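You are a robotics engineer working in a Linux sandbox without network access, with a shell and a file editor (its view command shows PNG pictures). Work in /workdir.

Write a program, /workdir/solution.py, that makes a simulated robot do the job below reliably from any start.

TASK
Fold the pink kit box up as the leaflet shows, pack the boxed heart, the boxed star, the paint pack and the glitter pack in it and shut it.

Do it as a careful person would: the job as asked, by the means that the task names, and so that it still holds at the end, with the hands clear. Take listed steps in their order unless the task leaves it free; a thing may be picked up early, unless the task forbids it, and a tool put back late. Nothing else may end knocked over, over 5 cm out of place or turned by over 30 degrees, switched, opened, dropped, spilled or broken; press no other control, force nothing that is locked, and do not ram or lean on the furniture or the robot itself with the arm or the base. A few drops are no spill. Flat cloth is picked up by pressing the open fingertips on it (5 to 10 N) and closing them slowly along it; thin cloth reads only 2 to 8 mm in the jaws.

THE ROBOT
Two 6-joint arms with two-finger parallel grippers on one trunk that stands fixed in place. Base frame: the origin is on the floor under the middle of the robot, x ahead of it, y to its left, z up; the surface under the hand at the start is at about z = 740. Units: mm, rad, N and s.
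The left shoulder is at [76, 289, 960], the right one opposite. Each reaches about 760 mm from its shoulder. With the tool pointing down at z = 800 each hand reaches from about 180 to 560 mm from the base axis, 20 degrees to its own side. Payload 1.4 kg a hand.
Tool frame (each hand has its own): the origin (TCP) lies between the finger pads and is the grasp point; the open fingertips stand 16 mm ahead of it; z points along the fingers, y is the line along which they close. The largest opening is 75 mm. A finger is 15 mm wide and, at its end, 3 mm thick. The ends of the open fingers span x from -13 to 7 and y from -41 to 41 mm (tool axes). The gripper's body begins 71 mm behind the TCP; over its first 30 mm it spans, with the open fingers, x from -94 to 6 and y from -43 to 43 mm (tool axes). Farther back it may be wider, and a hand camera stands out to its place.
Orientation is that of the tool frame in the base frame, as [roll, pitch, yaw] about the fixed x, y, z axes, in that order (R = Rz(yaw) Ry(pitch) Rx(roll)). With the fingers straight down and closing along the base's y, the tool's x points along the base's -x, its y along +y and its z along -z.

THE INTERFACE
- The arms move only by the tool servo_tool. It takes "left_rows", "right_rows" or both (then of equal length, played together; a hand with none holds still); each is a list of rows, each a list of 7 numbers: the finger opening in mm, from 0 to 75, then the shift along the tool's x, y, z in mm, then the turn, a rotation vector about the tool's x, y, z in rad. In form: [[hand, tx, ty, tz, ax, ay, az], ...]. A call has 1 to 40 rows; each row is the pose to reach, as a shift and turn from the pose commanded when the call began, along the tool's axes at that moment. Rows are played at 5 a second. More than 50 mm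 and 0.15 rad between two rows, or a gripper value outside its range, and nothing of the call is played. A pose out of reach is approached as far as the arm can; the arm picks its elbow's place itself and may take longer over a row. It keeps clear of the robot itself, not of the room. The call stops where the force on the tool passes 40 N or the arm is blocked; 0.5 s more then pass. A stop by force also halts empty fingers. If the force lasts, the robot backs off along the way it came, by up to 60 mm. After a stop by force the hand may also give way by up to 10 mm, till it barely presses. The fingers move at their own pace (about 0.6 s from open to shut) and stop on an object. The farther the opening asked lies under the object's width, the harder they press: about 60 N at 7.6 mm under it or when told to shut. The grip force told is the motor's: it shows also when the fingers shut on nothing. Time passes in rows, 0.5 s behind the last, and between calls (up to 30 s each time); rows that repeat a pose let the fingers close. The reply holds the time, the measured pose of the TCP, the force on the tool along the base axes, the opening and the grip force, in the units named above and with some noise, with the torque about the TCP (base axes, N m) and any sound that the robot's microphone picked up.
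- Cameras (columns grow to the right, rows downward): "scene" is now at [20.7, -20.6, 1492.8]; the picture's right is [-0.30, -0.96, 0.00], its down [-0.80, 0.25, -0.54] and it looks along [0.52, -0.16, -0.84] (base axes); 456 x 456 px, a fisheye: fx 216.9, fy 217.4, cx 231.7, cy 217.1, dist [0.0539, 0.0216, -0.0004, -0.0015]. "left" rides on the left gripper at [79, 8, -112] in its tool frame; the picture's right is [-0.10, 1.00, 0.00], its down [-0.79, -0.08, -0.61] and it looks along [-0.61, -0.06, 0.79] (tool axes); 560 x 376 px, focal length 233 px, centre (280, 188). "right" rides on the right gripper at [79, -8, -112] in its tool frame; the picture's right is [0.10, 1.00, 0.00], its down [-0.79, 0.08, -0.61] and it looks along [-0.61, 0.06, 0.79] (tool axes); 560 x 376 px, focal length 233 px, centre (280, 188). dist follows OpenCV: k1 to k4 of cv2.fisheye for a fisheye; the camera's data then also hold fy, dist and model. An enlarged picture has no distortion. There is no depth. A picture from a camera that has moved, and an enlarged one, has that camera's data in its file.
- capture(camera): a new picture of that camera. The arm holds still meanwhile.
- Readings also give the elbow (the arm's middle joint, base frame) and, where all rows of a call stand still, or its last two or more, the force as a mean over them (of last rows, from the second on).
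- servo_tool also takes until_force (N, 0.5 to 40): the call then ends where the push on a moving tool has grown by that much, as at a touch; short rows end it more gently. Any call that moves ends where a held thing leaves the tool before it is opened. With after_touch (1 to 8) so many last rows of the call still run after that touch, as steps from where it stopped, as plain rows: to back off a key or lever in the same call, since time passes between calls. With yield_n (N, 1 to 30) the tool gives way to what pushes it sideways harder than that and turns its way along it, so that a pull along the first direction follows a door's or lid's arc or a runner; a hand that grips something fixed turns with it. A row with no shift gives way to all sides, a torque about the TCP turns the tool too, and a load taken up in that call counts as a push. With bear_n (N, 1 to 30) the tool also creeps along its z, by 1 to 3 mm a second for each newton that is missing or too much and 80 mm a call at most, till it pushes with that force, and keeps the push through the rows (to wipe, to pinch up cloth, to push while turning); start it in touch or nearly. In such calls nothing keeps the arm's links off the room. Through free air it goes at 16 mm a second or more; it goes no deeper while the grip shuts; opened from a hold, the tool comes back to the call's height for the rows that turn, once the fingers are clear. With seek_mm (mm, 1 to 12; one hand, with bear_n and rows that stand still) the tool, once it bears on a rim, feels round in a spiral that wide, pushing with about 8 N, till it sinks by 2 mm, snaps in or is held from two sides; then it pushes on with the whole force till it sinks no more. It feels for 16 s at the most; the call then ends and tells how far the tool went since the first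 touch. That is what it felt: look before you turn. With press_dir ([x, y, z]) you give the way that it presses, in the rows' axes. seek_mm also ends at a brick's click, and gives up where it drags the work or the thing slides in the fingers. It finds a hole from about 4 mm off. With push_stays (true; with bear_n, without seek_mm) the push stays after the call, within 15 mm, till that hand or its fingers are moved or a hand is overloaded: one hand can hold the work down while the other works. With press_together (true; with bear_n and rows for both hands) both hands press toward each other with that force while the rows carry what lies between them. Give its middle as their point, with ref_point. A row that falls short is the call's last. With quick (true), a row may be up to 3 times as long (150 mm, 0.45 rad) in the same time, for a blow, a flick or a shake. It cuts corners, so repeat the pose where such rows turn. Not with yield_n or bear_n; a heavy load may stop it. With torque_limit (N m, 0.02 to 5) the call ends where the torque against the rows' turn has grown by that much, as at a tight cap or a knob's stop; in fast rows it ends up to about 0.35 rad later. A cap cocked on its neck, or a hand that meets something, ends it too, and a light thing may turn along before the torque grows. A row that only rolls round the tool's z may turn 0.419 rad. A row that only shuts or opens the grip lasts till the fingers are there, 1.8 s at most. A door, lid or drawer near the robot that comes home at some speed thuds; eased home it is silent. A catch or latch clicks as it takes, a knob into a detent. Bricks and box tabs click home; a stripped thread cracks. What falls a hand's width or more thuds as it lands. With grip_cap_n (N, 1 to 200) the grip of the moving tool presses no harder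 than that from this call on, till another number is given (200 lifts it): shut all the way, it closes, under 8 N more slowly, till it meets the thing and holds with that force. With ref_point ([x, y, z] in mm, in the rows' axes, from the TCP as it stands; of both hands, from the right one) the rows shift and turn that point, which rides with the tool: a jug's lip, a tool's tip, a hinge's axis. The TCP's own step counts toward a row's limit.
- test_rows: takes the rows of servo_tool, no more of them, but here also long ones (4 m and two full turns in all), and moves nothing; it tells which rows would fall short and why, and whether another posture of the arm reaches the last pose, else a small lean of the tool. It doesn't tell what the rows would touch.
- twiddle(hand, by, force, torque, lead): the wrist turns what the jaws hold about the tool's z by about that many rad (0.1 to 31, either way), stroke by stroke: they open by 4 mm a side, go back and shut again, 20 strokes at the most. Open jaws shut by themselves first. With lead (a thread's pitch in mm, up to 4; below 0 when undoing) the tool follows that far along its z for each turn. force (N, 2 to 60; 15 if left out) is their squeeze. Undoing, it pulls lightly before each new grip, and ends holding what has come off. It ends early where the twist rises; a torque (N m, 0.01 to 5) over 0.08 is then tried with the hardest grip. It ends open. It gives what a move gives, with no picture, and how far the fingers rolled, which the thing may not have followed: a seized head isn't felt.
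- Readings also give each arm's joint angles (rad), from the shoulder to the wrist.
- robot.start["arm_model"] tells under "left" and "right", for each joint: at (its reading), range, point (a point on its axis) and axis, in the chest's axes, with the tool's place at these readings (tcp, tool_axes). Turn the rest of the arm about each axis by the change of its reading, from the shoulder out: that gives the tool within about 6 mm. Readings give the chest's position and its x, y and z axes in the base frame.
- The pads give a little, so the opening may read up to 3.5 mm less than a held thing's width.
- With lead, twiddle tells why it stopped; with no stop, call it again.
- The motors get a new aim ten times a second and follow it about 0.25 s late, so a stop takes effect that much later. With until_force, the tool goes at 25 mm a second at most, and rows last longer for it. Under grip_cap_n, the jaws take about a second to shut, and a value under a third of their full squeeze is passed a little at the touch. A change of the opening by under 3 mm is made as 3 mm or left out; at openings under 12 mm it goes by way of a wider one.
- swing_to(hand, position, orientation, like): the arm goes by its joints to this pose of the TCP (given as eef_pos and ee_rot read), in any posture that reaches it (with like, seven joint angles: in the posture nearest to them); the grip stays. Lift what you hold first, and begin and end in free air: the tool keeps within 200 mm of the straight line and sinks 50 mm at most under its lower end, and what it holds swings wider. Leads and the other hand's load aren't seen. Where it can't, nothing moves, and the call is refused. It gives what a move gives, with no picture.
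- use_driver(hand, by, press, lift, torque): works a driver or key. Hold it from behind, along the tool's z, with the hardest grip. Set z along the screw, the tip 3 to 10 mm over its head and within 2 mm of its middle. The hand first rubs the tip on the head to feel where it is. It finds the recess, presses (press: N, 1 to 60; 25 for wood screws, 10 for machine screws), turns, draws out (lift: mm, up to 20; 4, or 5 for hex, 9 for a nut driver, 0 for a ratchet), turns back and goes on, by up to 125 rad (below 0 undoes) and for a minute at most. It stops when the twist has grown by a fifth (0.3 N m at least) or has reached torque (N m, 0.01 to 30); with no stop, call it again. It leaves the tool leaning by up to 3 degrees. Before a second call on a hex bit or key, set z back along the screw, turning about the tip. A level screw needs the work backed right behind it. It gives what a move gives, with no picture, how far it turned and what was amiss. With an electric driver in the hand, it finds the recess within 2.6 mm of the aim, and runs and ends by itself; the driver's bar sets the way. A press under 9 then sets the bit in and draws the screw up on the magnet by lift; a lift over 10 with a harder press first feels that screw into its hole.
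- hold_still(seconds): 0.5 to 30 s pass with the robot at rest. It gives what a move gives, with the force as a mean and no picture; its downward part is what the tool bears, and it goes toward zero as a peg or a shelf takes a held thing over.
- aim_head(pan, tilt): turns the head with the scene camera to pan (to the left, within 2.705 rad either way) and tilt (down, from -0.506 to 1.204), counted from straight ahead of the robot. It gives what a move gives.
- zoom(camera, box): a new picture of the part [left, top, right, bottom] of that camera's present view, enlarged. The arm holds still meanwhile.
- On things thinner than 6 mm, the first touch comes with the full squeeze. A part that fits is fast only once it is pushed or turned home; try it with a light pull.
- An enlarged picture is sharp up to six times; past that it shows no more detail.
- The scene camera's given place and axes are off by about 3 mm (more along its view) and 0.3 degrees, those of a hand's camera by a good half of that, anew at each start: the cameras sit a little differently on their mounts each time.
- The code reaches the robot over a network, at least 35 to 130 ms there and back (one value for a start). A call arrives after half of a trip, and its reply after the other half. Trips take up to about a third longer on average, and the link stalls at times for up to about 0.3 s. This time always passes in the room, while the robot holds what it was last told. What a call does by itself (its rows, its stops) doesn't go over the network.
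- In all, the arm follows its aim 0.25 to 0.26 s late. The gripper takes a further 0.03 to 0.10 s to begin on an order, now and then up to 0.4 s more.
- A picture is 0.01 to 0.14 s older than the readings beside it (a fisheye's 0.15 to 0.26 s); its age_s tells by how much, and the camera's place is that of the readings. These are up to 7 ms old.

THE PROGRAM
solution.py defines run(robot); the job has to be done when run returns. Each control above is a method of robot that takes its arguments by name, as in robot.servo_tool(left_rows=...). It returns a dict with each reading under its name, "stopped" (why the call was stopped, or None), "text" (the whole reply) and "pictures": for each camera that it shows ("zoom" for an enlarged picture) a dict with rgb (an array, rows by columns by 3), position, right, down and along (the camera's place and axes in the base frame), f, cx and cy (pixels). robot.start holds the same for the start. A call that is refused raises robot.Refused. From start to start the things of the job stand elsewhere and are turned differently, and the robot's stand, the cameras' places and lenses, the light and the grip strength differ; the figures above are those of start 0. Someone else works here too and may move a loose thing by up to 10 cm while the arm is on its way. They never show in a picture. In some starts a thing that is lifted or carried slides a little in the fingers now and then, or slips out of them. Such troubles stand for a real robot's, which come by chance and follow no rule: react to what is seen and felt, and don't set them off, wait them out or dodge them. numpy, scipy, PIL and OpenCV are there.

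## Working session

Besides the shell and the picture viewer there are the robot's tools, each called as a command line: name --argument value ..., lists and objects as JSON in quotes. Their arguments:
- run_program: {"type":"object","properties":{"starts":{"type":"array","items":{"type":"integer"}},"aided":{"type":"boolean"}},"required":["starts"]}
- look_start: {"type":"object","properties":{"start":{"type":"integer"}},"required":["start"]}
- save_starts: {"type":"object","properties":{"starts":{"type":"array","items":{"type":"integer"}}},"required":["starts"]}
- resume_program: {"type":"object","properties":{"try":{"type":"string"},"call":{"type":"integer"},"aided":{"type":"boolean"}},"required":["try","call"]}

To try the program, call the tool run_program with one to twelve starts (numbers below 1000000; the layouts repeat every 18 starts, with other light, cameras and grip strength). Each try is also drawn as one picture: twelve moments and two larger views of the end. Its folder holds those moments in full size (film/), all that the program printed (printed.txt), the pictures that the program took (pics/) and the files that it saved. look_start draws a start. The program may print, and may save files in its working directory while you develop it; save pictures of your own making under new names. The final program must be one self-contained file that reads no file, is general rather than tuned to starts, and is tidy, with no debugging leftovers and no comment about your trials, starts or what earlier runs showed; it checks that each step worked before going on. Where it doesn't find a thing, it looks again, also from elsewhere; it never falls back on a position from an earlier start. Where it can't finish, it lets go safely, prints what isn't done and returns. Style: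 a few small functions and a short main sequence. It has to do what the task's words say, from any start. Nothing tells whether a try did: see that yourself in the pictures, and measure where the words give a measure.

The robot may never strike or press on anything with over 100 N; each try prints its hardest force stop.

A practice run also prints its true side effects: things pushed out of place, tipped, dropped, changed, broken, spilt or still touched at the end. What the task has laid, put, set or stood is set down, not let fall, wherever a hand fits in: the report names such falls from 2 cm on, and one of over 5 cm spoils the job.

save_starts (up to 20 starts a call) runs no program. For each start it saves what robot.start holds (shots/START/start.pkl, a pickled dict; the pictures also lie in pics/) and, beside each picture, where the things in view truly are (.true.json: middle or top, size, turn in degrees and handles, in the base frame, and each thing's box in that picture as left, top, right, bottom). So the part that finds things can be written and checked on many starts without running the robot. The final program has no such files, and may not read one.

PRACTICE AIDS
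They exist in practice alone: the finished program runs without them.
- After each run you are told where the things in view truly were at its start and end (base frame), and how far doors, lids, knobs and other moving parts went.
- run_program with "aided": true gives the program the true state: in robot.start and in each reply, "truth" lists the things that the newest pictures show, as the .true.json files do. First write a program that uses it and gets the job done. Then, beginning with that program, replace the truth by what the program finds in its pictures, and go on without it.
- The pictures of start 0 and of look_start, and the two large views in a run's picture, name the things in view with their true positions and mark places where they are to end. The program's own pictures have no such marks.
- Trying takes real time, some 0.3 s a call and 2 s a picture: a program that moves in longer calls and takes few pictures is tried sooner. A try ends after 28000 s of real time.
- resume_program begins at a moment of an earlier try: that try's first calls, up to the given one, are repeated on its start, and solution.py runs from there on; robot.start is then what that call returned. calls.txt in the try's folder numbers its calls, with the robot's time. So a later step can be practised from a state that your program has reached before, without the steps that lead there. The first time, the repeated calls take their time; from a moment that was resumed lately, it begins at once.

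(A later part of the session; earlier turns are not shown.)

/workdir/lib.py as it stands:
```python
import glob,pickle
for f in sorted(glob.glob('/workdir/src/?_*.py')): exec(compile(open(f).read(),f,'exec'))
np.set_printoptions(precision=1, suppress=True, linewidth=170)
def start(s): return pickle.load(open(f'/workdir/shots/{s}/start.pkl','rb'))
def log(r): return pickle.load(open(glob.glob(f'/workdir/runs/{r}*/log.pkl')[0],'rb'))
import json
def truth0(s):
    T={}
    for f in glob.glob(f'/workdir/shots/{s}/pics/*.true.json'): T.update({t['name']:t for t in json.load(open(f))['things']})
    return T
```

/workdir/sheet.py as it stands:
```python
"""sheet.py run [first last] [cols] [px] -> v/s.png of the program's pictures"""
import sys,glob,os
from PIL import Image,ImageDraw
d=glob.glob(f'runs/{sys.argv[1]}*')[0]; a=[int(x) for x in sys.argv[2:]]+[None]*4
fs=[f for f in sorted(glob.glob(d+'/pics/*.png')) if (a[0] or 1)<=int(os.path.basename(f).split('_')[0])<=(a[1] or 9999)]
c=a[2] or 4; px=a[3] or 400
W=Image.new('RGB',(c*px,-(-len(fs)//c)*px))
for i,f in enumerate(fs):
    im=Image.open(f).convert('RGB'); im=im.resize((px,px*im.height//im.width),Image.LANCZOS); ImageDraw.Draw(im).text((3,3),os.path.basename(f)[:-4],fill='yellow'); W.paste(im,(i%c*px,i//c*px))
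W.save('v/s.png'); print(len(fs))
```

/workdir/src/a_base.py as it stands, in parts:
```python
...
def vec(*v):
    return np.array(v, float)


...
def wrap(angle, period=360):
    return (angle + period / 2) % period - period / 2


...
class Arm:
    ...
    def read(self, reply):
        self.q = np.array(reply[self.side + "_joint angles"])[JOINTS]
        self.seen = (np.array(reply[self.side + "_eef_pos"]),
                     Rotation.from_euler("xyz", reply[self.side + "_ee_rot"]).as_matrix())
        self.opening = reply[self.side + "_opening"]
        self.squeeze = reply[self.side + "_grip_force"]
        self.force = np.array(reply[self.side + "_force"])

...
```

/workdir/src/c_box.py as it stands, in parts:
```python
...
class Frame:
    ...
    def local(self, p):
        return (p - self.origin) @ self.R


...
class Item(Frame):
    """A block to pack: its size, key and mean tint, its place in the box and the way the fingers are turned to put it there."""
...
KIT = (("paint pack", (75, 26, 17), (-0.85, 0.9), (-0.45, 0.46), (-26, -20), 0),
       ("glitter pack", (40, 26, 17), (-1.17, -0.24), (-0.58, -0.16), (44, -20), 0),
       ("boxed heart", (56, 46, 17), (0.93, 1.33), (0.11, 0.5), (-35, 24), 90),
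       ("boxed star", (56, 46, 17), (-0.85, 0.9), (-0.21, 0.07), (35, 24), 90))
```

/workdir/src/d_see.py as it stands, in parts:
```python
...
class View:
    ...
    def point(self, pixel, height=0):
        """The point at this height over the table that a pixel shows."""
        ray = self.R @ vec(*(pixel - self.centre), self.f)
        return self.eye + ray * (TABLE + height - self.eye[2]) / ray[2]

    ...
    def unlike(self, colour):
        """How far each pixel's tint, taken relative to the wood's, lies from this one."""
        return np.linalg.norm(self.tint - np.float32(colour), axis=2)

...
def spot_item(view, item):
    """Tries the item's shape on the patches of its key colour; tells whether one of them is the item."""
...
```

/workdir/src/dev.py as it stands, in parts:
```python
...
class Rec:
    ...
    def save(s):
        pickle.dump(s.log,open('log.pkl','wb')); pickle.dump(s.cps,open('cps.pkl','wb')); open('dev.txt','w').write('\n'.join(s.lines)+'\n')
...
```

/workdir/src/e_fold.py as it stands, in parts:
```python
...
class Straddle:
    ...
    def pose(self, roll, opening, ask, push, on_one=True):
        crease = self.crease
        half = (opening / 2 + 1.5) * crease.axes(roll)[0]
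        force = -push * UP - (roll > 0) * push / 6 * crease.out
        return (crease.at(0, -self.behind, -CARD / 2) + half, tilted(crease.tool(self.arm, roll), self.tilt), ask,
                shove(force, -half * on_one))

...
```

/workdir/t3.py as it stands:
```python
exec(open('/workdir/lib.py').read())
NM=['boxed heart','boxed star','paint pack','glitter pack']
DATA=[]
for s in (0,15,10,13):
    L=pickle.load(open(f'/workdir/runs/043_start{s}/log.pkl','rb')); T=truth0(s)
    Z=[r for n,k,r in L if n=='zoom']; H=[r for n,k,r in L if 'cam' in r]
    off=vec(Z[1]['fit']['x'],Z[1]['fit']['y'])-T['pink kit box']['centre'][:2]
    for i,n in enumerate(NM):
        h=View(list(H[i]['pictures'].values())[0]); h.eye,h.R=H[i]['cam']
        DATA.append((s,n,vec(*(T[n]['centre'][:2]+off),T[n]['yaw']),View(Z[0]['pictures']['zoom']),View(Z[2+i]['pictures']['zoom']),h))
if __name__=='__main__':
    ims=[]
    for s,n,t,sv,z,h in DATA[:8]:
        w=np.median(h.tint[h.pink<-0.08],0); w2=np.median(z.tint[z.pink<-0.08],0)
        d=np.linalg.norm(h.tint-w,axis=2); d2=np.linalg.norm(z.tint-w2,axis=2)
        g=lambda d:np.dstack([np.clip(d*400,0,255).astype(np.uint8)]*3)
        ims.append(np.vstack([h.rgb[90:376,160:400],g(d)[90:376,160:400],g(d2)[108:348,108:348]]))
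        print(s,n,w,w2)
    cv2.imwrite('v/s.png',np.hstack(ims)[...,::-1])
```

run_program --starts '[8,0,15,3]' --aided true

```text
start 8: the program ran to its end; ended at 450 s after 212 calls; force stops 0; side effects: none; picture: runs/044_start8/film.png
truly, at the start (base frame, mm): pink kit box middle [373.0, 9.0, 741.0], turned -87.0 degrees; boxed heart middle [361.0, 209.0, 748.0], turned 75.0 degrees; pink kit box inside top [375.0, 9.0, 743.0], turned -87.0 degrees; boxed star middle [572.0, 210.0, 748.0], turned -112.0 degrees; paint pack middle [297.0, -260.0, 748.0], turned 64.0 degrees; glitter pack middle [399.0, -236.0, 748.0], turned -81.0 degrees; pink kit box right front ear middle [292.0, -105.0, 741.0], turned to -0.0 degrees (shut 90.0, open 0.0); pink kit box right side middle [379.0, -100.0, 741.0], turned to 0.0 degrees (shut 90.0, open 0.0); pink kit box front wall middle [289.0, 4.0, 741.0], turned to -0.0 degrees (shut 90.0, open 0.0); pink kit box wall top middle [263.0, 3.0, 741.0], turned to -0.0 degrees (shut 90.0, open 0.0); pink kit box inner wall middle [238.0, 2.0, 741.0], turned to 0.0 degrees (shut 90.0, open 0.0); pink kit box right back ear middle [463.0, -96.0, 741.0], turned to 0.0 degrees (shut 90.0, open 0.0); pink kit box back wall middle [458.0, 13.0, 741.0], turned to -0.0 degrees (shut 90.0, open 0.0); pink kit box right lid wing middle [544.0, -81.0, 741.0], turned to 0.0 degrees (shut 90.0, open 0.0); pink kit box left front ear middle [281.0, 113.0, 741.0], turned to -0.0 degrees (shut 90.0, open 0.0); pink kit box left side middle [368.0, 118.0, 741.0], turned to 0.0 degrees (shut 90.0, open 0.0)
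truly, at the end (base frame, mm): pink kit box middle [293.0, -49.0, 742.0], turned 123.0 degrees; boxed heart middle [320.0, 280.0, 748.0], turned 0.0 degrees; pink kit box inside top [292.0, -50.0, 743.0], turned 123.0 degrees; boxed star middle [523.0, 277.0, 748.0], turned -180.0 degrees; paint pack middle [293.0, -376.0, 748.0], turned 0.0 degrees; glitter pack middle [391.0, -377.0, 748.0], turned 180.0 degrees; pink kit box left lid wing middle [208.0, -222.0, 742.0], turned to 0.1 degrees (shut 90.0, open 0.0); pink kit box left back ear middle [272.0, -169.0, 764.0], turned to 0.1 degrees (shut 90.0, open 0.0); pink kit box left side middle [342.0, -124.0, 764.0], turned to 82.7 degrees (shut 90.0, open 0.0); pink kit box lid middle [157.0, -138.0, 741.0], turned to -0.0 degrees (shut 90.0, open 0.0); pink kit box back wall middle [223.0, -95.0, 742.0], turned to -0.0 degrees (shut 90.0, open 0.0); pink kit box right front ear middle [322.0, 54.0, 766.0], turned to 39.8 degrees (shut 90.0, open 0.0); pink kit box left front ear middle [415.0, -76.0, 764.0], turned to 0.1 degrees (shut 90.0, open 0.0); pink kit box right side middle [245.0, 26.0, 764.0], turned to 83.4 degrees (shut 90.0, open 0.0); end wall middle [288.0, -680.0, 762.0], turned -87.0 degrees; end wall middle [358.0, -680.0, 762.0], turned -93.0 degrees
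truly, parts that move: pink kit box right front ear turns from 90 (shut) to 0 (open) degrees: -0 at the start, -11 to 86.8 on the way, 39.8 at the end; pink kit box right side turns from 90 (shut) to 0 (open) degrees: 0 at the start, 0 to 139.7 on the way, 83.4 at the end; pink kit box front wall turns from 90 (shut) to 0 (open) degrees: -0 at the start, -0 to 0.7 on the way, 0.6 at the end; pink kit box wall top turns from 90 (shut) to 0 (open) degrees: -0 at the start, -0 to -0 on the way, -0 at the end; pink kit box inner wall turns from 90 (shut) to 0 (open) degrees: 0 at the start, 0 to 0 on the way, 0 at the end; pink kit box right back ear turns from 90 (shut) to 0 (open) degrees: 0 at the start, -11 to 0.2 on the way, 0.2 at the end; pink kit box back wall turns from 90 (shut) to 0 (open) degrees: -0 at the start, -0.1 to 0.2 on the way, -0 at the end; pink kit box right lid wing turns from 90 (shut) to 0 (open) degrees: 0 at the start, 0 to 0 on the way, 0 at the end
ERROR Failed('the box is not to be seen')

start 0: the program ran to its end; ended at 546 s after 232 calls; force stops 0; side effects: none; picture: runs/044_start0/film.png
truly, at the start (base frame, mm): pink kit box middle [411.0, 4.0, 741.0], turned 71.0 degrees; boxed heart middle [322.0, 235.0, 748.0], turned -110.0 degrees; pink kit box inside top [409.0, 4.0, 743.0], turned 71.0 degrees; boxed star middle [510.0, 234.0, 748.0], turned -174.0 degrees; paint pack middle [509.0, -190.0, 748.0], turned 133.0 degrees; glitter pack middle [289.0, -423.0, 748.0], turned -175.0 degrees; pink kit box back wall middle [331.0, 31.0, 741.0], turned to -0.0 degrees (shut 90.0, open 0.0); pink kit box right back ear middle [368.0, 134.0, 741.0], turned to 0.0 degrees (shut 90.0, open 0.0); pink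 kit box lid middle [257.0, 58.0, 741.0], turned to -0.0 degrees (shut 90.0, open 0.0); pink kit box right lid wing middle [287.0, 151.0, 741.0], turned to 0.0 degrees (shut 90.0, open 0.0); pink kit box right side middle [447.0, 107.0, 741.0], turned to 0.0 degrees (shut 90.0, open 0.0); pink kit box left back ear middle [296.0, -72.0, 741.0], turned to 0.0 degrees (shut 90.0, open 0.0); pink kit box lid flap middle [187.0, 82.0, 741.0], turned to 0.0 degrees (shut 90.0, open 0.0); pink kit box left side middle [375.0, -99.0, 741.0], turned to 0.0 degrees (shut 90.0, open 0.0); pink kit box left lid wing middle [222.0, -35.0, 741.0], turned to 0.0 degrees (shut 90.0, open 0.0); pink kit box left front ear middle [457.0, -128.0, 741.0], turned to -0.0 degrees (shut 90.0, open 0.0)
truly, at the end (base frame, mm): pink kit box middle [302.0, -39.0, 742.0], turned 131.0 degrees; boxed heart middle [278.0, 303.0, 748.0], turned -180.0 degrees; pink kit box inside top [300.0, -40.0, 743.0], turned 131.0 degrees; boxed star middle [462.0, 301.0, 748.0], turned 180.0 degrees; paint pack middle [498.0, -359.0, 748.0], turned 179.0 degrees; glitter pack middle [289.0, -423.0, 748.0], turned -175.0 degrees; pink kit box left lid wing middle [241.0, -222.0, 742.0], turned to 0.3 degrees (shut 90.0, open 0.0); pink kit box left back ear middle [297.0, -162.0, 764.0], turned to -0.1 degrees (shut 90.0, open 0.0); pink kit box lid middle [178.0, -146.0, 742.0], turned to 0.2 degrees (shut 90.0, open 0.0); pink kit box left side middle [360.0, -107.0, 764.0], turned to 82.0 degrees (shut 90.0, open 0.0); pink kit box back wall middle [238.0, -95.0, 742.0], turned to -0.1 degrees (shut 90.0, open 0.0); pink kit box right front ear middle [315.0, 66.0, 767.0], turned to 43.8 degrees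 (shut 90.0, open 0.0); pink kit box right side middle [242.0, 29.0, 764.0], turned to 80.2 degrees (shut 90.0, open 0.0); pink kit box left front ear middle [426.0, -50.0, 764.0], turned to -0.1 degrees (shut 90.0, open 0.0); pink kit box right back ear middle [179.0, -26.0, 764.0], turned to -0.6 degrees (shut 90.0, open 0.0); pink kit box inner wall middle [404.0, 49.0, 742.0], turned to -0.0 degrees (shut 90.0, open 0.0)
truly, parts that move: pink kit box back wall turns from 90 (shut) to 0 (open) degrees: -0 at the start, -0.3 to 1.5 on the way, -0.1 at the end; pink kit box right back ear turns from 90 (shut) to 0 (open) degrees: 0 at the start, -0.6 to 0.2 on the way, -0.6 at the end; pink kit box lid turns from 90 (shut) to 0 (open) degrees: -0 at the start, -0.2 to 0.2 on the way, 0.2 at the end; pink kit box right lid wing turns from 90 (shut) to 0 (open) degrees: 0 at the start, 0 to 0.2 on the way, 0.2 at the end; pink kit box right side turns from 90 (shut) to 0 (open) degrees: 0 at the start, 0 to 134.5 on the way, 80.2 at the end; pink kit box left back ear turns from 90 (shut) to 0 (open) degrees: 0 at the start, -7.6 to 0.2 on the way, -0.1 at the end; pink kit box lid flap turns from 90 (shut) to 0 (open) degrees: 0 at the start, 0 to 0 on the way, 0 at the end; pink kit box left side turns from 90 (shut) to 0 (open) degrees: 0 at the start, 0 to 138.1 on the way, 82 at the end
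ERROR Failed('folding the front ear did not work')

start 15: the program ran to its end; ended at 698 s after 302 calls; force stops 0; side effects: none; picture: runs/044_start15/film.png
truly, at the start (base frame, mm): pink kit box middle [451.0, 178.0, 741.0], turned -69.0 degrees; boxed heart middle [317.0, 328.0, 748.0], turned 168.0 degrees; pink kit box inside top [453.0, 179.0, 743.0], turned -69.0 degrees; boxed star middle [529.0, 428.0, 748.0], turned 49.0 degrees; paint pack middle [322.0, -116.0, 748.0], turned -161.0 degrees; glitter pack middle [491.0, -28.0, 748.0], turned 86.0 degrees; pink kit box left front ear middle [331.0, 248.0, 741.0], turned to -0.0 degrees (shut 90.0, open 0.0); pink kit box right front ear middle [410.0, 45.0, 741.0], turned to -0.0 degrees (shut 90.0, open 0.0); pink kit box inner wall middle [325.0, 129.0, 741.0], turned to 0.0 degrees (shut 90.0, open 0.0); pink kit box left side middle [412.0, 280.0, 741.0], turned to 0.0 degrees (shut 90.0, open 0.0); pink kit box wall top middle [349.0, 138.0, 741.0], turned to -0.0 degrees (shut 90.0, open 0.0); pink kit box front wall middle [373.0, 147.0, 741.0], turned to -0.0 degrees (shut 90.0, open 0.0); pink kit box left back ear middle [490.0, 310.0, 741.0], turned to 0.0 degrees (shut 90.0, open 0.0); pink kit box right side middle [491.0, 76.0, 741.0], turned to 0.0 degrees (shut 90.0, open 0.0); pink kit box back wall middle [530.0, 209.0, 741.0], turned to -0.0 degrees (shut 90.0, open 0.0); pink kit box left lid wing middle [570.0, 330.0, 741.0], turned to 0.0 degrees (shut 90.0, open 0.0)
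truly, at the end (base frame, mm): pink kit box middle [291.0, 46.0, 742.0], turned -128.0 degrees; boxed heart middle [319.0, 417.0, 748.0], turned -179.0 degrees; pink kit box inside top [292.0, 45.0, 743.0], turned -128.0 degrees; boxed star middle [359.0, 499.0, 748.0], turned 0.0 degrees; paint pack middle [521.0, -363.0, 748.0], turned -179.0 degrees; glitter pack middle [410.0, 399.0, 748.0], turned -179.0 degrees; end wall middle [338.0, -530.0, 762.0], turned -87.0 degrees; pink kit box left front ear middle [278.0, 134.0, 767.0], turned to 78.0 degrees (shut 90.0, open 0.0); end wall middle [408.0, -530.0, 762.0], turned -93.0 degrees; pink kit box left side middle [346.0, 116.0, 764.0], turned to 84.4 degrees (shut 90.0, open 0.0); pink kit box inner wall middle [185.0, 130.0, 742.0], turned to -0.0 degrees (shut 90.0, open 0.0); long wall middle [488.0, -515.0, 762.0], turned -92.0 degrees; pink kit box right lid wing middle [360.0, -134.0, 742.0], turned to 0.2 degrees (shut 90.0, open 0.0); pink kit box wall top middle [205.0, 115.0, 742.0], turned to 0.0 degrees (shut 90.0, open 0.0); pink kit box front wall middle [225.0, 99.0, 742.0], turned to 0.7 degrees (shut 90.0, open 0.0); pink kit box right back ear middle [307.0, -58.0, 766.0], turned to 42.0 degrees (shut 90.0, open 0.0)
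truly, parts that move: pink kit box left front ear turns from 90 (shut) to 0 (open) degrees: -0 at the start, -14.6 to 137.7 on the way, 78 at the end; pink kit box right front ear turns from 90 (shut) to 0 (open) degrees: -0 at the start, -9.4 to 128.7 on the way, 72.1 at the end; pink kit box inner wall turns from 90 (shut) to 0 (open) degrees: 0 at the start, 0 to 0 on the way, -0 at the end; pink kit box left side turns from 90 (shut) to 0 (open) degrees: 0 at the start, 0 to 141.4 on the way, 84.4 at the end; pink kit box wall top turns from 90 (shut) to 0 (open) degrees: -0 at the start, -0 to 0.1 on the way, 0 at the end; pink kit box front wall turns from 90 (shut) to 0 (open) degrees: -0 at the start, -0 to 2.8 on the way, 0.7 at the end; pink kit box left back ear turns from 90 (shut) to 0 (open) degrees: 0 at the start, -14.6 to 0.3 on the way, -1 at the end; pink kit box right side turns from 90 (shut) to 0 (open) degrees: 0 at the start, 0 to 138.9 on the way, 83.2 at the end
Trouble while moving the glitter pack aside: the fingers do not get round the glitter pack.
ERROR Failed('folding the back ear did not work')

start 3: the program ran to its end; ended at 468 s after 211 calls; force stops 0; side effects: order box on the floor; picture: runs/044_start3/film.png
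truly, at the start (base frame, mm): pink kit box middle [470.0, 31.0, 741.0], turned -100.0 degrees; boxed heart middle [357.0, 209.0, 748.0], turned 54.0 degrees; pink kit box inside top [472.0, 30.0, 743.0], turned -100.0 degrees; boxed star middle [522.0, 324.0, 748.0], turned -94.0 degrees; paint pack middle [374.0, -143.0, 748.0], turned -27.0 degrees; glitter pack middle [480.0, -254.0, 748.0], turned -73.0 degrees; pink kit box inner wall middle [337.0, 55.0, 741.0], turned to 0.0 degrees (shut 90.0, open 0.0); pink kit box left front ear middle [404.0, 153.0, 741.0], turned to -0.0 degrees (shut 90.0, open 0.0); pink kit box right front ear middle [365.0, -61.0, 741.0], turned to -0.0 degrees (shut 90.0, open 0.0); pink kit box wall top middle [362.0, 50.0, 741.0], turned to -0.0 degrees (shut 90.0, open 0.0); pink kit box front wall middle [387.0, 46.0, 741.0], turned to -0.0 degrees (shut 90.0, open 0.0); pink kit box right side middle [451.0, -77.0, 741.0], turned to 0.0 degrees (shut 90.0, open 0.0); pink kit box left side middle [489.0, 138.0, 741.0], turned to 0.0 degrees (shut 90.0, open 0.0); pink kit box right back ear middle [533.0, -91.0, 741.0], turned to 0.0 degrees (shut 90.0, open 0.0); pink kit box left back ear middle [572.0, 123.0, 741.0], turned to 0.0 degrees (shut 90.0, open 0.0); pink kit box back wall middle [553.0, 16.0, 741.0], turned to -0.0 degrees (shut 90.0, open 0.0)
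truly, at the end (base frame, mm): pink kit box middle [257.0, -176.0, 31.0], turned -45.0 degrees; boxed heart middle [404.0, 281.0, 748.0], turned 0.0 degrees; pink kit box inside top [259.0, -175.0, 32.0], turned -45.0 degrees; boxed star middle [522.0, 324.0, 748.0], turned -94.0 degrees; paint pack middle [383.0, -381.0, 748.0], turned 0.0 degrees; glitter pack middle [502.0, -360.0, 748.0], turned 0.0 degrees; end wall middle [388.0, -580.0, 762.0], turned -87.0 degrees; end wall middle [458.0, -580.0, 762.0], turned -93.0 degrees; long wall middle [538.0, -565.0, 762.0], turned -92.0 degrees
truly, parts that move: pink kit box inner wall turns from 90 (shut) to 0 (open) degrees: 0 at the start, -0.3 to 0 on the way, -0.3 at the end; pink kit box left front ear turns from 90 (shut) to 0 (open) degrees: -0 at the start, -0 to 0.2 on the way, 0 at the end; pink kit box right front ear turns from 90 (shut) to 0 (open) degrees: -0 at the start, -4.6 to 86 on the way, 39.8 at the end; pink kit box wall top turns from 90 (shut) to 0 (open) degrees: -0 at the start, -0.5 to -0 on the way, -0.5 at the end; pink kit box front wall turns from 90 (shut) to 0 (open) degrees: -0 at the start, -1.2 to 0.5 on the way, -1.2 at the end; pink kit box right side turns from 90 (shut) to 0 (open) degrees: 0 at the start, 0 to 136.7 on the way, 81.2 at the end; pink kit box left side turns from 90 (shut) to 0 (open) degrees: 0 at the start, 0 to 132.8 on the way, 78.2 at the end; pink kit box right back ear turns from 90 (shut) to 0 (open) degrees: 0 at the start, -4.6 to 0.1 on the way, -0.7 at the end
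ERROR Failed('the box is not to be seen')
```

```bash
cd /workdir; cut -c1-150 runs/044_start8/dev.txt | sed -n '5,200p' | grep -v "^  File"
```

```text
[39] look [375.9   8.7 273.2] q0.97 err [ 2.9 -0.3  0.2]
[39] == cp ready t=105
[42] aside paint pack [ 302.  -260.6] -> [ 300. -380.] 0
[44] take paint pack right 26.0 tilt 5 [ 303.4 -260.1] [1.5 0.5] 0
[47]     r aim [-0.1  2.2  2.3] is [ 0.4 -0.1  3.2] F [-1.1  1.5  1.3] o 56.4
[48]   grip 25.5
[55]    laid r aim [-2.4 -1.   1.4] is [-0.6  0.3  2.7] F [0.9 0.5 2. ] o 25.5
[63] aside glitter pack [ 403.7 -236.2] -> [ 400. -380.] 0
[65] take glitter pack right 26.0 tilt 15 [ 403.5 -235.6] [-0.3  0.6] 0
[68]     r aim [1.7 2.1 2.3] is [0.7 0.7 4.4] F [-0.7 -0.1  0.9] o 56.1
[69]   grip 25.2
[76]    laid r aim [-3.2  0.4  1. ] is [-0.8  0.6  3.3] F [-0.1  0.3  1.9] o 25.2
[84] aside boxed heart [363.7 208.8] -> [320. 280.] 0
[86] take boxed heart left 46.0 tilt 15 [361.6 208.9] [-2.1  0.1] 0
[89]     l aim [0.6 1.6 1.8] is [-0.4 -1.6  3.7] F [-0.1  0.3  0.9] o 75.0
[90]   grip 44.9
[97]    laid l aim [ 0.1 -1.   1.7] is [ 0.7 -0.6  3.3] F [-0.2  1.6  1.9] o 44.9
[105] aside boxed star [575.6 212.8] -> [520. 280.] 0.4345773288535497
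[107] take boxed star left 46.0 tilt 15 [572.9 212.1] [-2.6 -0.7] -2
[110]     l aim [-1.5 -0.2  4. ] is [-0.2 -2.9  8.8] F [-0.  -1.5  0.7] o 75.0
[111]   grip 44.9
[118]    laid l aim [-2.   0.8  0.1] is [ 1.3 -0.3  6.1] F [3.5 0.2 3.2] o 44.9
[124] look [376.1   8.9 273.3] q0.97 err [ 3.1 -0.1  0.3]
[124] == cp aside t=341
[124] pry ('side', 1) 0 right tilt 0 [86.5 -0.   1.3]
[127]    landed r aim [99.3 -1.   0.9] is [99.6  3.   4.5] F [-0.   1.5 20. ] o 74.6
[128]   bite 64.5 66.6
[129]    rolled r aim [89.8  0.  17.8] is [93.3 -0.2 24.7] F [ 5.2 -0.2 27.5] o 59.0
[130] roll: box [373   6 741] -87 t0 | RS=49
[134] look [375.9   5.9 273.4] q0.97 err [ 2.9 -0.1  0.4] RS 23/24
[134] pry ('side', 1) 26 right tilt 0 [86.5 -0.   1.3]
[137]    landed r aim [97.7 -0.   4. ] is [93.5  1.7  7.5] F [ 2.6 -0.3 27.5] o 74.3
[138]    rolled r aim [81.4  0.  15.5] is [80.2 -1.4 19.4] F [ 1.4  1.3 25.6] o 41.0
[139] roll: box [373   6 741] -87 t0 | RS=91
[143] look [375.9   6.4 273.4] q0.97 err [2.9 0.4 0.4] RS 44/45
[143] pry ('side', 1) 43 right tilt 0 [86.5 -0.   1.3]
[146]    landed r aim [90.1 -0.   4. ] is [88.4  0.3  7.3] F [ 3.3  0.7 27.9] o 74.5
[147]    rolled r aim [63.9  0.   9.1] is [62.8 -0.7 14.9] F [ 0.1  1.  25.9] o 21.8
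[148] roll: box [373   6 741] -87 t0 | RS=139 RF=-9 RB=-9
[153] look [376.1   6.4 273.3] q0.97 err [ 3.1 -0.6  0.3] RS 84/83
[153] pry ('side', -1) 0 left tilt 0 [-86.5   0.    1.3]
[156]    landed l aim [-102.    -1.6    0.9] is [-101.3    4.5    4.4] F [ 1.3  2.4 18.8] o 74.0
[158]   bite 59.5 64.1
[159]    rolled l aim [-91.4  -0.   17.3] is [-94.6   0.6  23.5] F [-5.4 -0.4 27.4] o 57.0
[160] roll: box [373  11 741] -87 t0 | LS=47 RS=83
[164] look [375.1  10.4 273.2] q0.98 err [ 2.1 -0.6  0.2] LS 20/23
[164] pry ('side', -1) 26 left tilt 0 [-86.5  -0.    1.3]
[167]    landed l aim [-97.7   0.    4. ] is [-93.6   1.    6.2] F [-3.1  1.  26.4] o 74.5
[168]    rolled l aim [-81.4  -0.   15.5] is [-84.6  -0.5  22.1] F [-1.8  1.3 26.1] o 50.3
[169] roll: box [373   8 741] -87 t0 | LS=70 RS=83
[173] look [375.6   8.2 273. ] q0.98 err [2.6 0.2 0. ] LS 33/35
[173] pry ('side', -1) 26 left tilt 0 [-86.5   0.    1.3]
[176]    landed l aim [-97.7   0.    4. ] is [-94.4  -0.1   6.4] F [-4.5  0.7 26.3] o 74.1
[177]    rolled l aim [-81.4   0.   15.5] is [-76.   -1.7  18. ] F [-5.  -1.  25.1] o 39.4
[178] roll: box [373   8 741] -87 t0 | LS=95 RS=83
[182] look [374.9   7.7 273. ] q0.98 err [ 1.9 -0.3  0. ] LS 46/48
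[182] pry ('side', -1) 43 left tilt 0 [-86.5   0.    1.3]
[185]    landed l aim [-90.1   0.    4. ] is [-87.2  -0.5   6.4] F [-3.6 -0.8 25.1] o 74.1
[186]    rolled l aim [-63.9  -0.    9.1] is [-62.4  -2.7  14.3] F [ 0.1  1.7 26. ] o 21.9
[187] roll: box [373   8 741] -87 t0 | LS=139 RS=83 LF=-10 LB=-10
[192] look [375.4   7.4 273.1] q0.98 err [ 2.4 -0.6  0.1] LS 82/83
[192] == cp sides t=715
[192] carry left 1 13
[194]   grip 2.4
[198] look [382.5  -2.8 180.6] q0.96 err [2.5 1.2 0.6]
[198] == cp turned t=749
[200] ear ('front ear', 1) 2.6
[201]     l aim [ 63.6 -25.7  29. ] is [ 58.8 -23.5  30. ] F [-2.3  2.5  0.7] o 2.6
[202] swung: box [293 -49 742] 123 t0 | LS=83 RS=89 RF=86
[206] look [297.5 -48.8 123.4] q0.64 err [4.5 0.2 0.4] RF 41/40
[207] look [298.8 -47.8 123.6] q0.38 err [5.8 1.2 0.6] RF 43/40
[209] look [298.3 -48.5 123.6] q0.38 err [5.3 0.5 0.6] RF 42/40
[211] look [305.8 -43.4 123.6] q0.38 err [12.8  5.6  0.6] RF 52/40
[212] Traceback (most recent call last):
<run_path>.Failed: the box is not to be seen

[212] t=856
```

```bash
cd /workdir; nproc; free -g | head -2; ls runs/022*/ runs/044_start8; for r in 022 023 026 036 039; do echo "--- $r"; f=$(ls runs/$r*/*.py 2>/dev/null | head -1); [ -n "$f" ] && sed -n '/^def experiment/,/^RESUME/p' $f | grep -v RESUME= ; done; sed -n '120,135p' runs/044_start8/calls.txt | cut -c1-100
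```

```text
2
               total        used        free      shared  buff/cache   available
Mem:               3           0           3           0           0           3
runs/022_start8/:
calls.txt
cps.pkl
film
film.png
log.pkl
pics
printed.txt
solution.py

runs/044_start8:
calls.txt
cps.pkl
dev.txt
film
film.png
log.pkl
pics
printed.txt
solution.py
--- 022
def experiment(rig):
    L,R=rig.arms
    for arm,other,sy in((L,R,-1),(R,L,1)):
        b=rig.box
        pin(rig,other,b.at(0,-sy*140,CARD))
        for sx in(1,-1): fold_ear(rig,arm,b,sx,sy)
        park(rig)
    checkpoint(rig,'ears')
    pry(rig,L,Crease(rig.box,0,-110,-90,46)); park(rig,'pried'); checkpoint(rig,'fpried')
    pin(rig,R,rig.box.at(0,20,CARD),20,35)
    roll_front(rig,L,rig.box); park(rig); checkpoint(rig,'front')

--- 023
def experiment(rig):
    L,R=rig.arms
    tip_up(rig,L,rig.box,1,-1,40); park(rig,'tipped'); checkpoint(rig,'ftip')
    pin(rig,R,rig.box.at(0,20,CARD),20,35)
    roll_front(rig,L,rig.box); park(rig); checkpoint(rig,'front')

--- 026
def experiment(rig):
    L,R=rig.arms
    pin(rig,R,rig.box.at(0,20,CARD),20,35)
    roll_front(rig,L,rig.box); park(rig); checkpoint(rig,'front')

--- 036
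def experiment(rig):
    L,R=rig.arms
    pry(rig,R,Crease(rig.box,0,221,90,36.5),26,84,0,28,18); park(rig,'pried')
    checkpoint(rig,'p2flap')
    pry(rig,R,Crease(rig.box,0,221,90,36.5),51,180,30,28,18); park(rig,'pried')
    checkpoint(rig,'flap')
    tip_up(rig,R,rig.box,1,1,40); park(rig,'tipped'); checkpoint(rig,'btip')

--- 039
def experiment(rig):
    L,R=rig.arms
    park(rig); tip_up(rig,R,rig.box,1,1,40); park(rig); checkpoint(rig,'btip')
    lower_lid(rig,rig.box); checkpoint(rig,'low')
    tuck_flap(rig,rig.box); park(rig); checkpoint(rig,'shut')
    rig.robot.hold_still(seconds=30); snap(rig,'later')

120 174.5 s servo_tool
121 177.0 s servo_tool
122 177.1 s zoom
123 177.7 s zoom
124 178.2 s zoom
125 181.7 s servo_tool
126 182.8 s servo_tool
127 185.5 s servo_tool
128 187.3 s servo_tool
129 197.7 s servo_tool
130 197.8 s zoom
131 200.2 s servo_tool
132 202.2 s servo_tool
133 204.9 s servo_tool
134 205.0 s zoom
135 209.0 s servo_tool
```

```bash
cd /workdir; for s in 0 15 3; do echo "-- $s"; grep -E "pry|look|!|cp" runs/044_start$s/dev.txt | sed -n '4,200p' | awk '/cp turned/{exit} {print}' | sed -E 's/look \[[^]]*\] q[0-9.]+ err \[[^]]*\]//; s/pry \(.side., (-?1)\)/P\1/; s/ tilt /t/; s/\[ *-?86.5.*\]//; s/^\[[0-9]+\] //' | tr '\n' '|' ; echo; done; grep -B8 -A3 "do not get round" runs/044_start15/dev.txt | cut -c1-160
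```

```text
-- 0
== cp ready t=109||== cp aside t=276|P1 0 leftt0 | RS 20/19|P1 26 leftt0 | RS 24/30|P1 26 leftt0 | RS 44/48|P1 43 leftt0 | RS 78/80|P-1 0 leftt0 | LS 10/17|P-1 0 leftt0 | LS 24/28|P-1 26 leftt0 | LS 46/48|P-1 43 leftt0 | LS 80/82|== cp sides t=750||
-- 15
== cp ready t=108|!! moving the glitter pack aside the fingers do not get round the glitter pack||== cp aside t=408|P1 0 leftt0 | RS 19/?|P1 26 leftt0 | RS 28/?|P1 26 leftt0 | RS 36/?|P1 43 leftt0 | RS 84/?|P-1 0 leftt0 | LS 24/21|P-1 26 leftt0 | LS 33/32|P-1 26 leftt0 | LS 48/48|P-1 43 leftt0 | LS 84/84|== cp sides t=776||
-- 3
== cp ready t=109||== cp aside t=293|P1 0 leftt10 | RS 6/5|P1 0 rightt10 | RS 27/24|P1 26 leftt10 | RS 30/28|P1 26 leftt0 | RS 47/46|P1 43 leftt0 | RS 82/81|P-1 0 leftt0 | LS 24/24|P-1 26 leftt0 | LS 36/35|P-1 43 leftt0 | LS 79/79|== cp sides t=743||
[47]     r aim [-1.7  0.2  1.9] is [0.6 0.5 5.3] F [-0.9  0.3  1.2] o 55.8
[48]   grip 25.6
[55]    laid r aim [-1.4  0.3 -0.3] is [ 0.3 -0.1  5.4] F [-0.8  0.   1.6] o 25.6
[63] aside glitter pack [491.7 -27. ] -> [420. 400.] 0
[65] take glitter pack left 26.0 tilt 15 [502.1 -31.3] [10.4 -4.3] -88
[67] take glitter pack left 26.0 tilt 15 [495.8 -32.1] [-6.2 -0.9] 87
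[69] take glitter pack left 26.0 tilt 15 [502.3 -29.1] [6.4 3. ] 32
[72]     l aim [ 1.1 -2.4  4.4] is [-1.3 -0.7 18.3] F [-5.  -2.2  4.6] o 56.2
[72] !! moving the glitter pack aside the fingers do not get round the glitter pack
[78] aside glitter pack [492.6 -27.1] -> [420. 400.] 0
[80] take glitter pack left 26.0 tilt 15 [505.4 -35.7] [12.8 -8.7] -86
[82] take glitter pack left 26.0 tilt 15 [497.1 -33.7] [-8.3  2. ] 84
```

```bash
cd /workdir; python3 sheet.py 044_start15 64 70 3 560
```

```text
Traceback (most recent call last):
AttributeError: '_idat' object has no attribute 'fileno'

During handling of the above exception, another exception occurred:

Traceback (most recent call last):
  File "/workdir/sheet.py", line 10, in <module>
    W.save('v/s.png'); print(len(fs))
    ~~~~~~^^^^^^^^^^^
ValueError: cannot write empty image
```

View /workdir/v/s.png

```bash
cd /workdir; ls runs/044_start15/pics | head -50 | tr '\n' ' '; du -sh runs; df -h /workdir | tail -1
cat > sheet.py <<'EOF'
"""sheet.py run first last [cols] [px] [crop] -> v/s.png of the logged pictures"""
import sys,glob,pickle
from PIL import Image,ImageDraw
d=glob.glob(f'runs/{sys.argv[1]}*')[0]; a=[int(x) for x in sys.argv[3:]]+[None]*4
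L=pickle.load(open(d+'/log.pkl','rb'))
want=[int(x) for x in sys.argv[2].split(',')]
fs=[(r['n'],k,p['rgb']) for n,_,r in L[1:] for k,p in r.get('pictures',{}).items() if (r['n'] in want if len(want)>1 else want[0]<=r['n']<=a[0])]
c=a[1] or 4; px=a[2] or 400; m=a[3] or 0
W=Image.new('RGB',(c*px,-(-len(fs)//c)*px))
for i,(n,k,f) in enumerate(fs):
    im=Image.fromarray(f[m:len(f)-m,m:f.shape[1]-m]); im=im.resize((px,px*im.height//im.width),Image.LANCZOS); ImageDraw.Draw(im).text((3,3),f'{n} {k}',fill='yellow'); W.paste(im,(i%c*px,i//c*px))
W.save('v/s.png'); print(len(fs))
EOF
python3 sheet.py 044_start15 64 70 3 560
```

```text
000_left.json 000_left.png 000_right.json 000_right.png 000_scene.json 000_scene.png 006_scene.json 006_scene.png 007_zoom.json 007_zoom.png 008_zoom.json 008_zoom.png 011_left.json 011_left.png 013_left.json 013_left.png 016_left.json 016_left.png 018_left.json 018_left.png 020_left.json 020_left.png 023_left.json 023_left.png 025_left.json 025_left.png 028_zoom.json 028_zoom.png 030_right.json 030_right.png 033_right.json 033_right.png 035_right.json 035_right.png 038_right.json 038_right.png 040_right.json 040_right.png 043_right.json 043_right.png 045_right.json 045_right.png 048_zoom.json 048_zoom.png 049_zoom.json 049_zoom.png 050_zoom.json 050_zoom.png 051_zoom.json 051_zoom.png 960M	runs
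/dev/vda        252G  2.4G   79G   3% /
3
```

View /workdir/v/s.png

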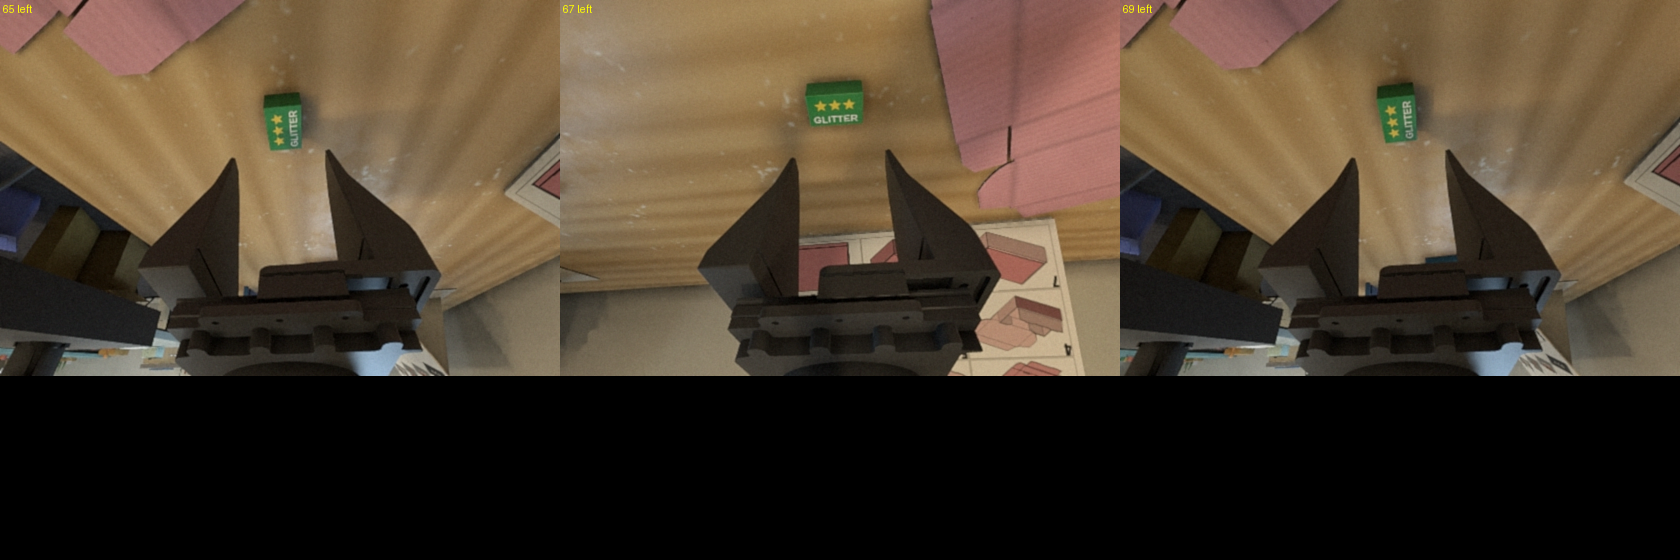

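```bash
cd /workdir; python3 - <<'EOF'
exec(open('t3.py').read().split("if __name__")[0])
K={k[0]:k for k in KIT}
for s,n,t,*views in DATA:
    if 'heart' in n:
        for v in views[1:]:
            it=Item(*K[n]); spot_item(v,it); it.pose['yaw']=t[2]+wrap(it.yaw-t[2],180)
            ys,xs=np.nonzero(v.unlike(it.key)<0.6); P=np.array([it.local(v.point(vec(x,y),17)) for x,y in zip(xs,ys)]); P=P[np.abs(P[:,:2]).max(1)<35]
            print(np.percentile(P[:,0],[0.5,99.5]),np.percentile(P[P[:,1]>-12,1],[0.5,99.5]),np.percentile(P[:,1],[0.5,5,95,99.5]))
EOF
```

```text
[-24.3  24.1] [-8.6 18.9] [-8.6 -7.8 18.1 18.9]
[-23.5  24.4] [-8.7 18.9] [-8.7 -8.2 18.  18.9]
[-22.5  24.9] [-8.5 18.3] [-8.5 -7.7 17.4 18.3]
[-21.2  24.4] [-7.9 18.5] [-7.9 -6.9 17.2 18.5]
[-24.1  14.6] [-7.4 18. ] [-7.4 -6.6 17.3 18. ]
[-25.   20.7] [-8.2 19.1] [-8.2 -7.7 18.6 19.1]
[-24.   23.7] [-8.6 18.7] [-8.6 -7.8 17.8 18.7]
[-22.1  24.6] [-8.5 18.9] [-8.5 -7.8 17.9 18.9]
```

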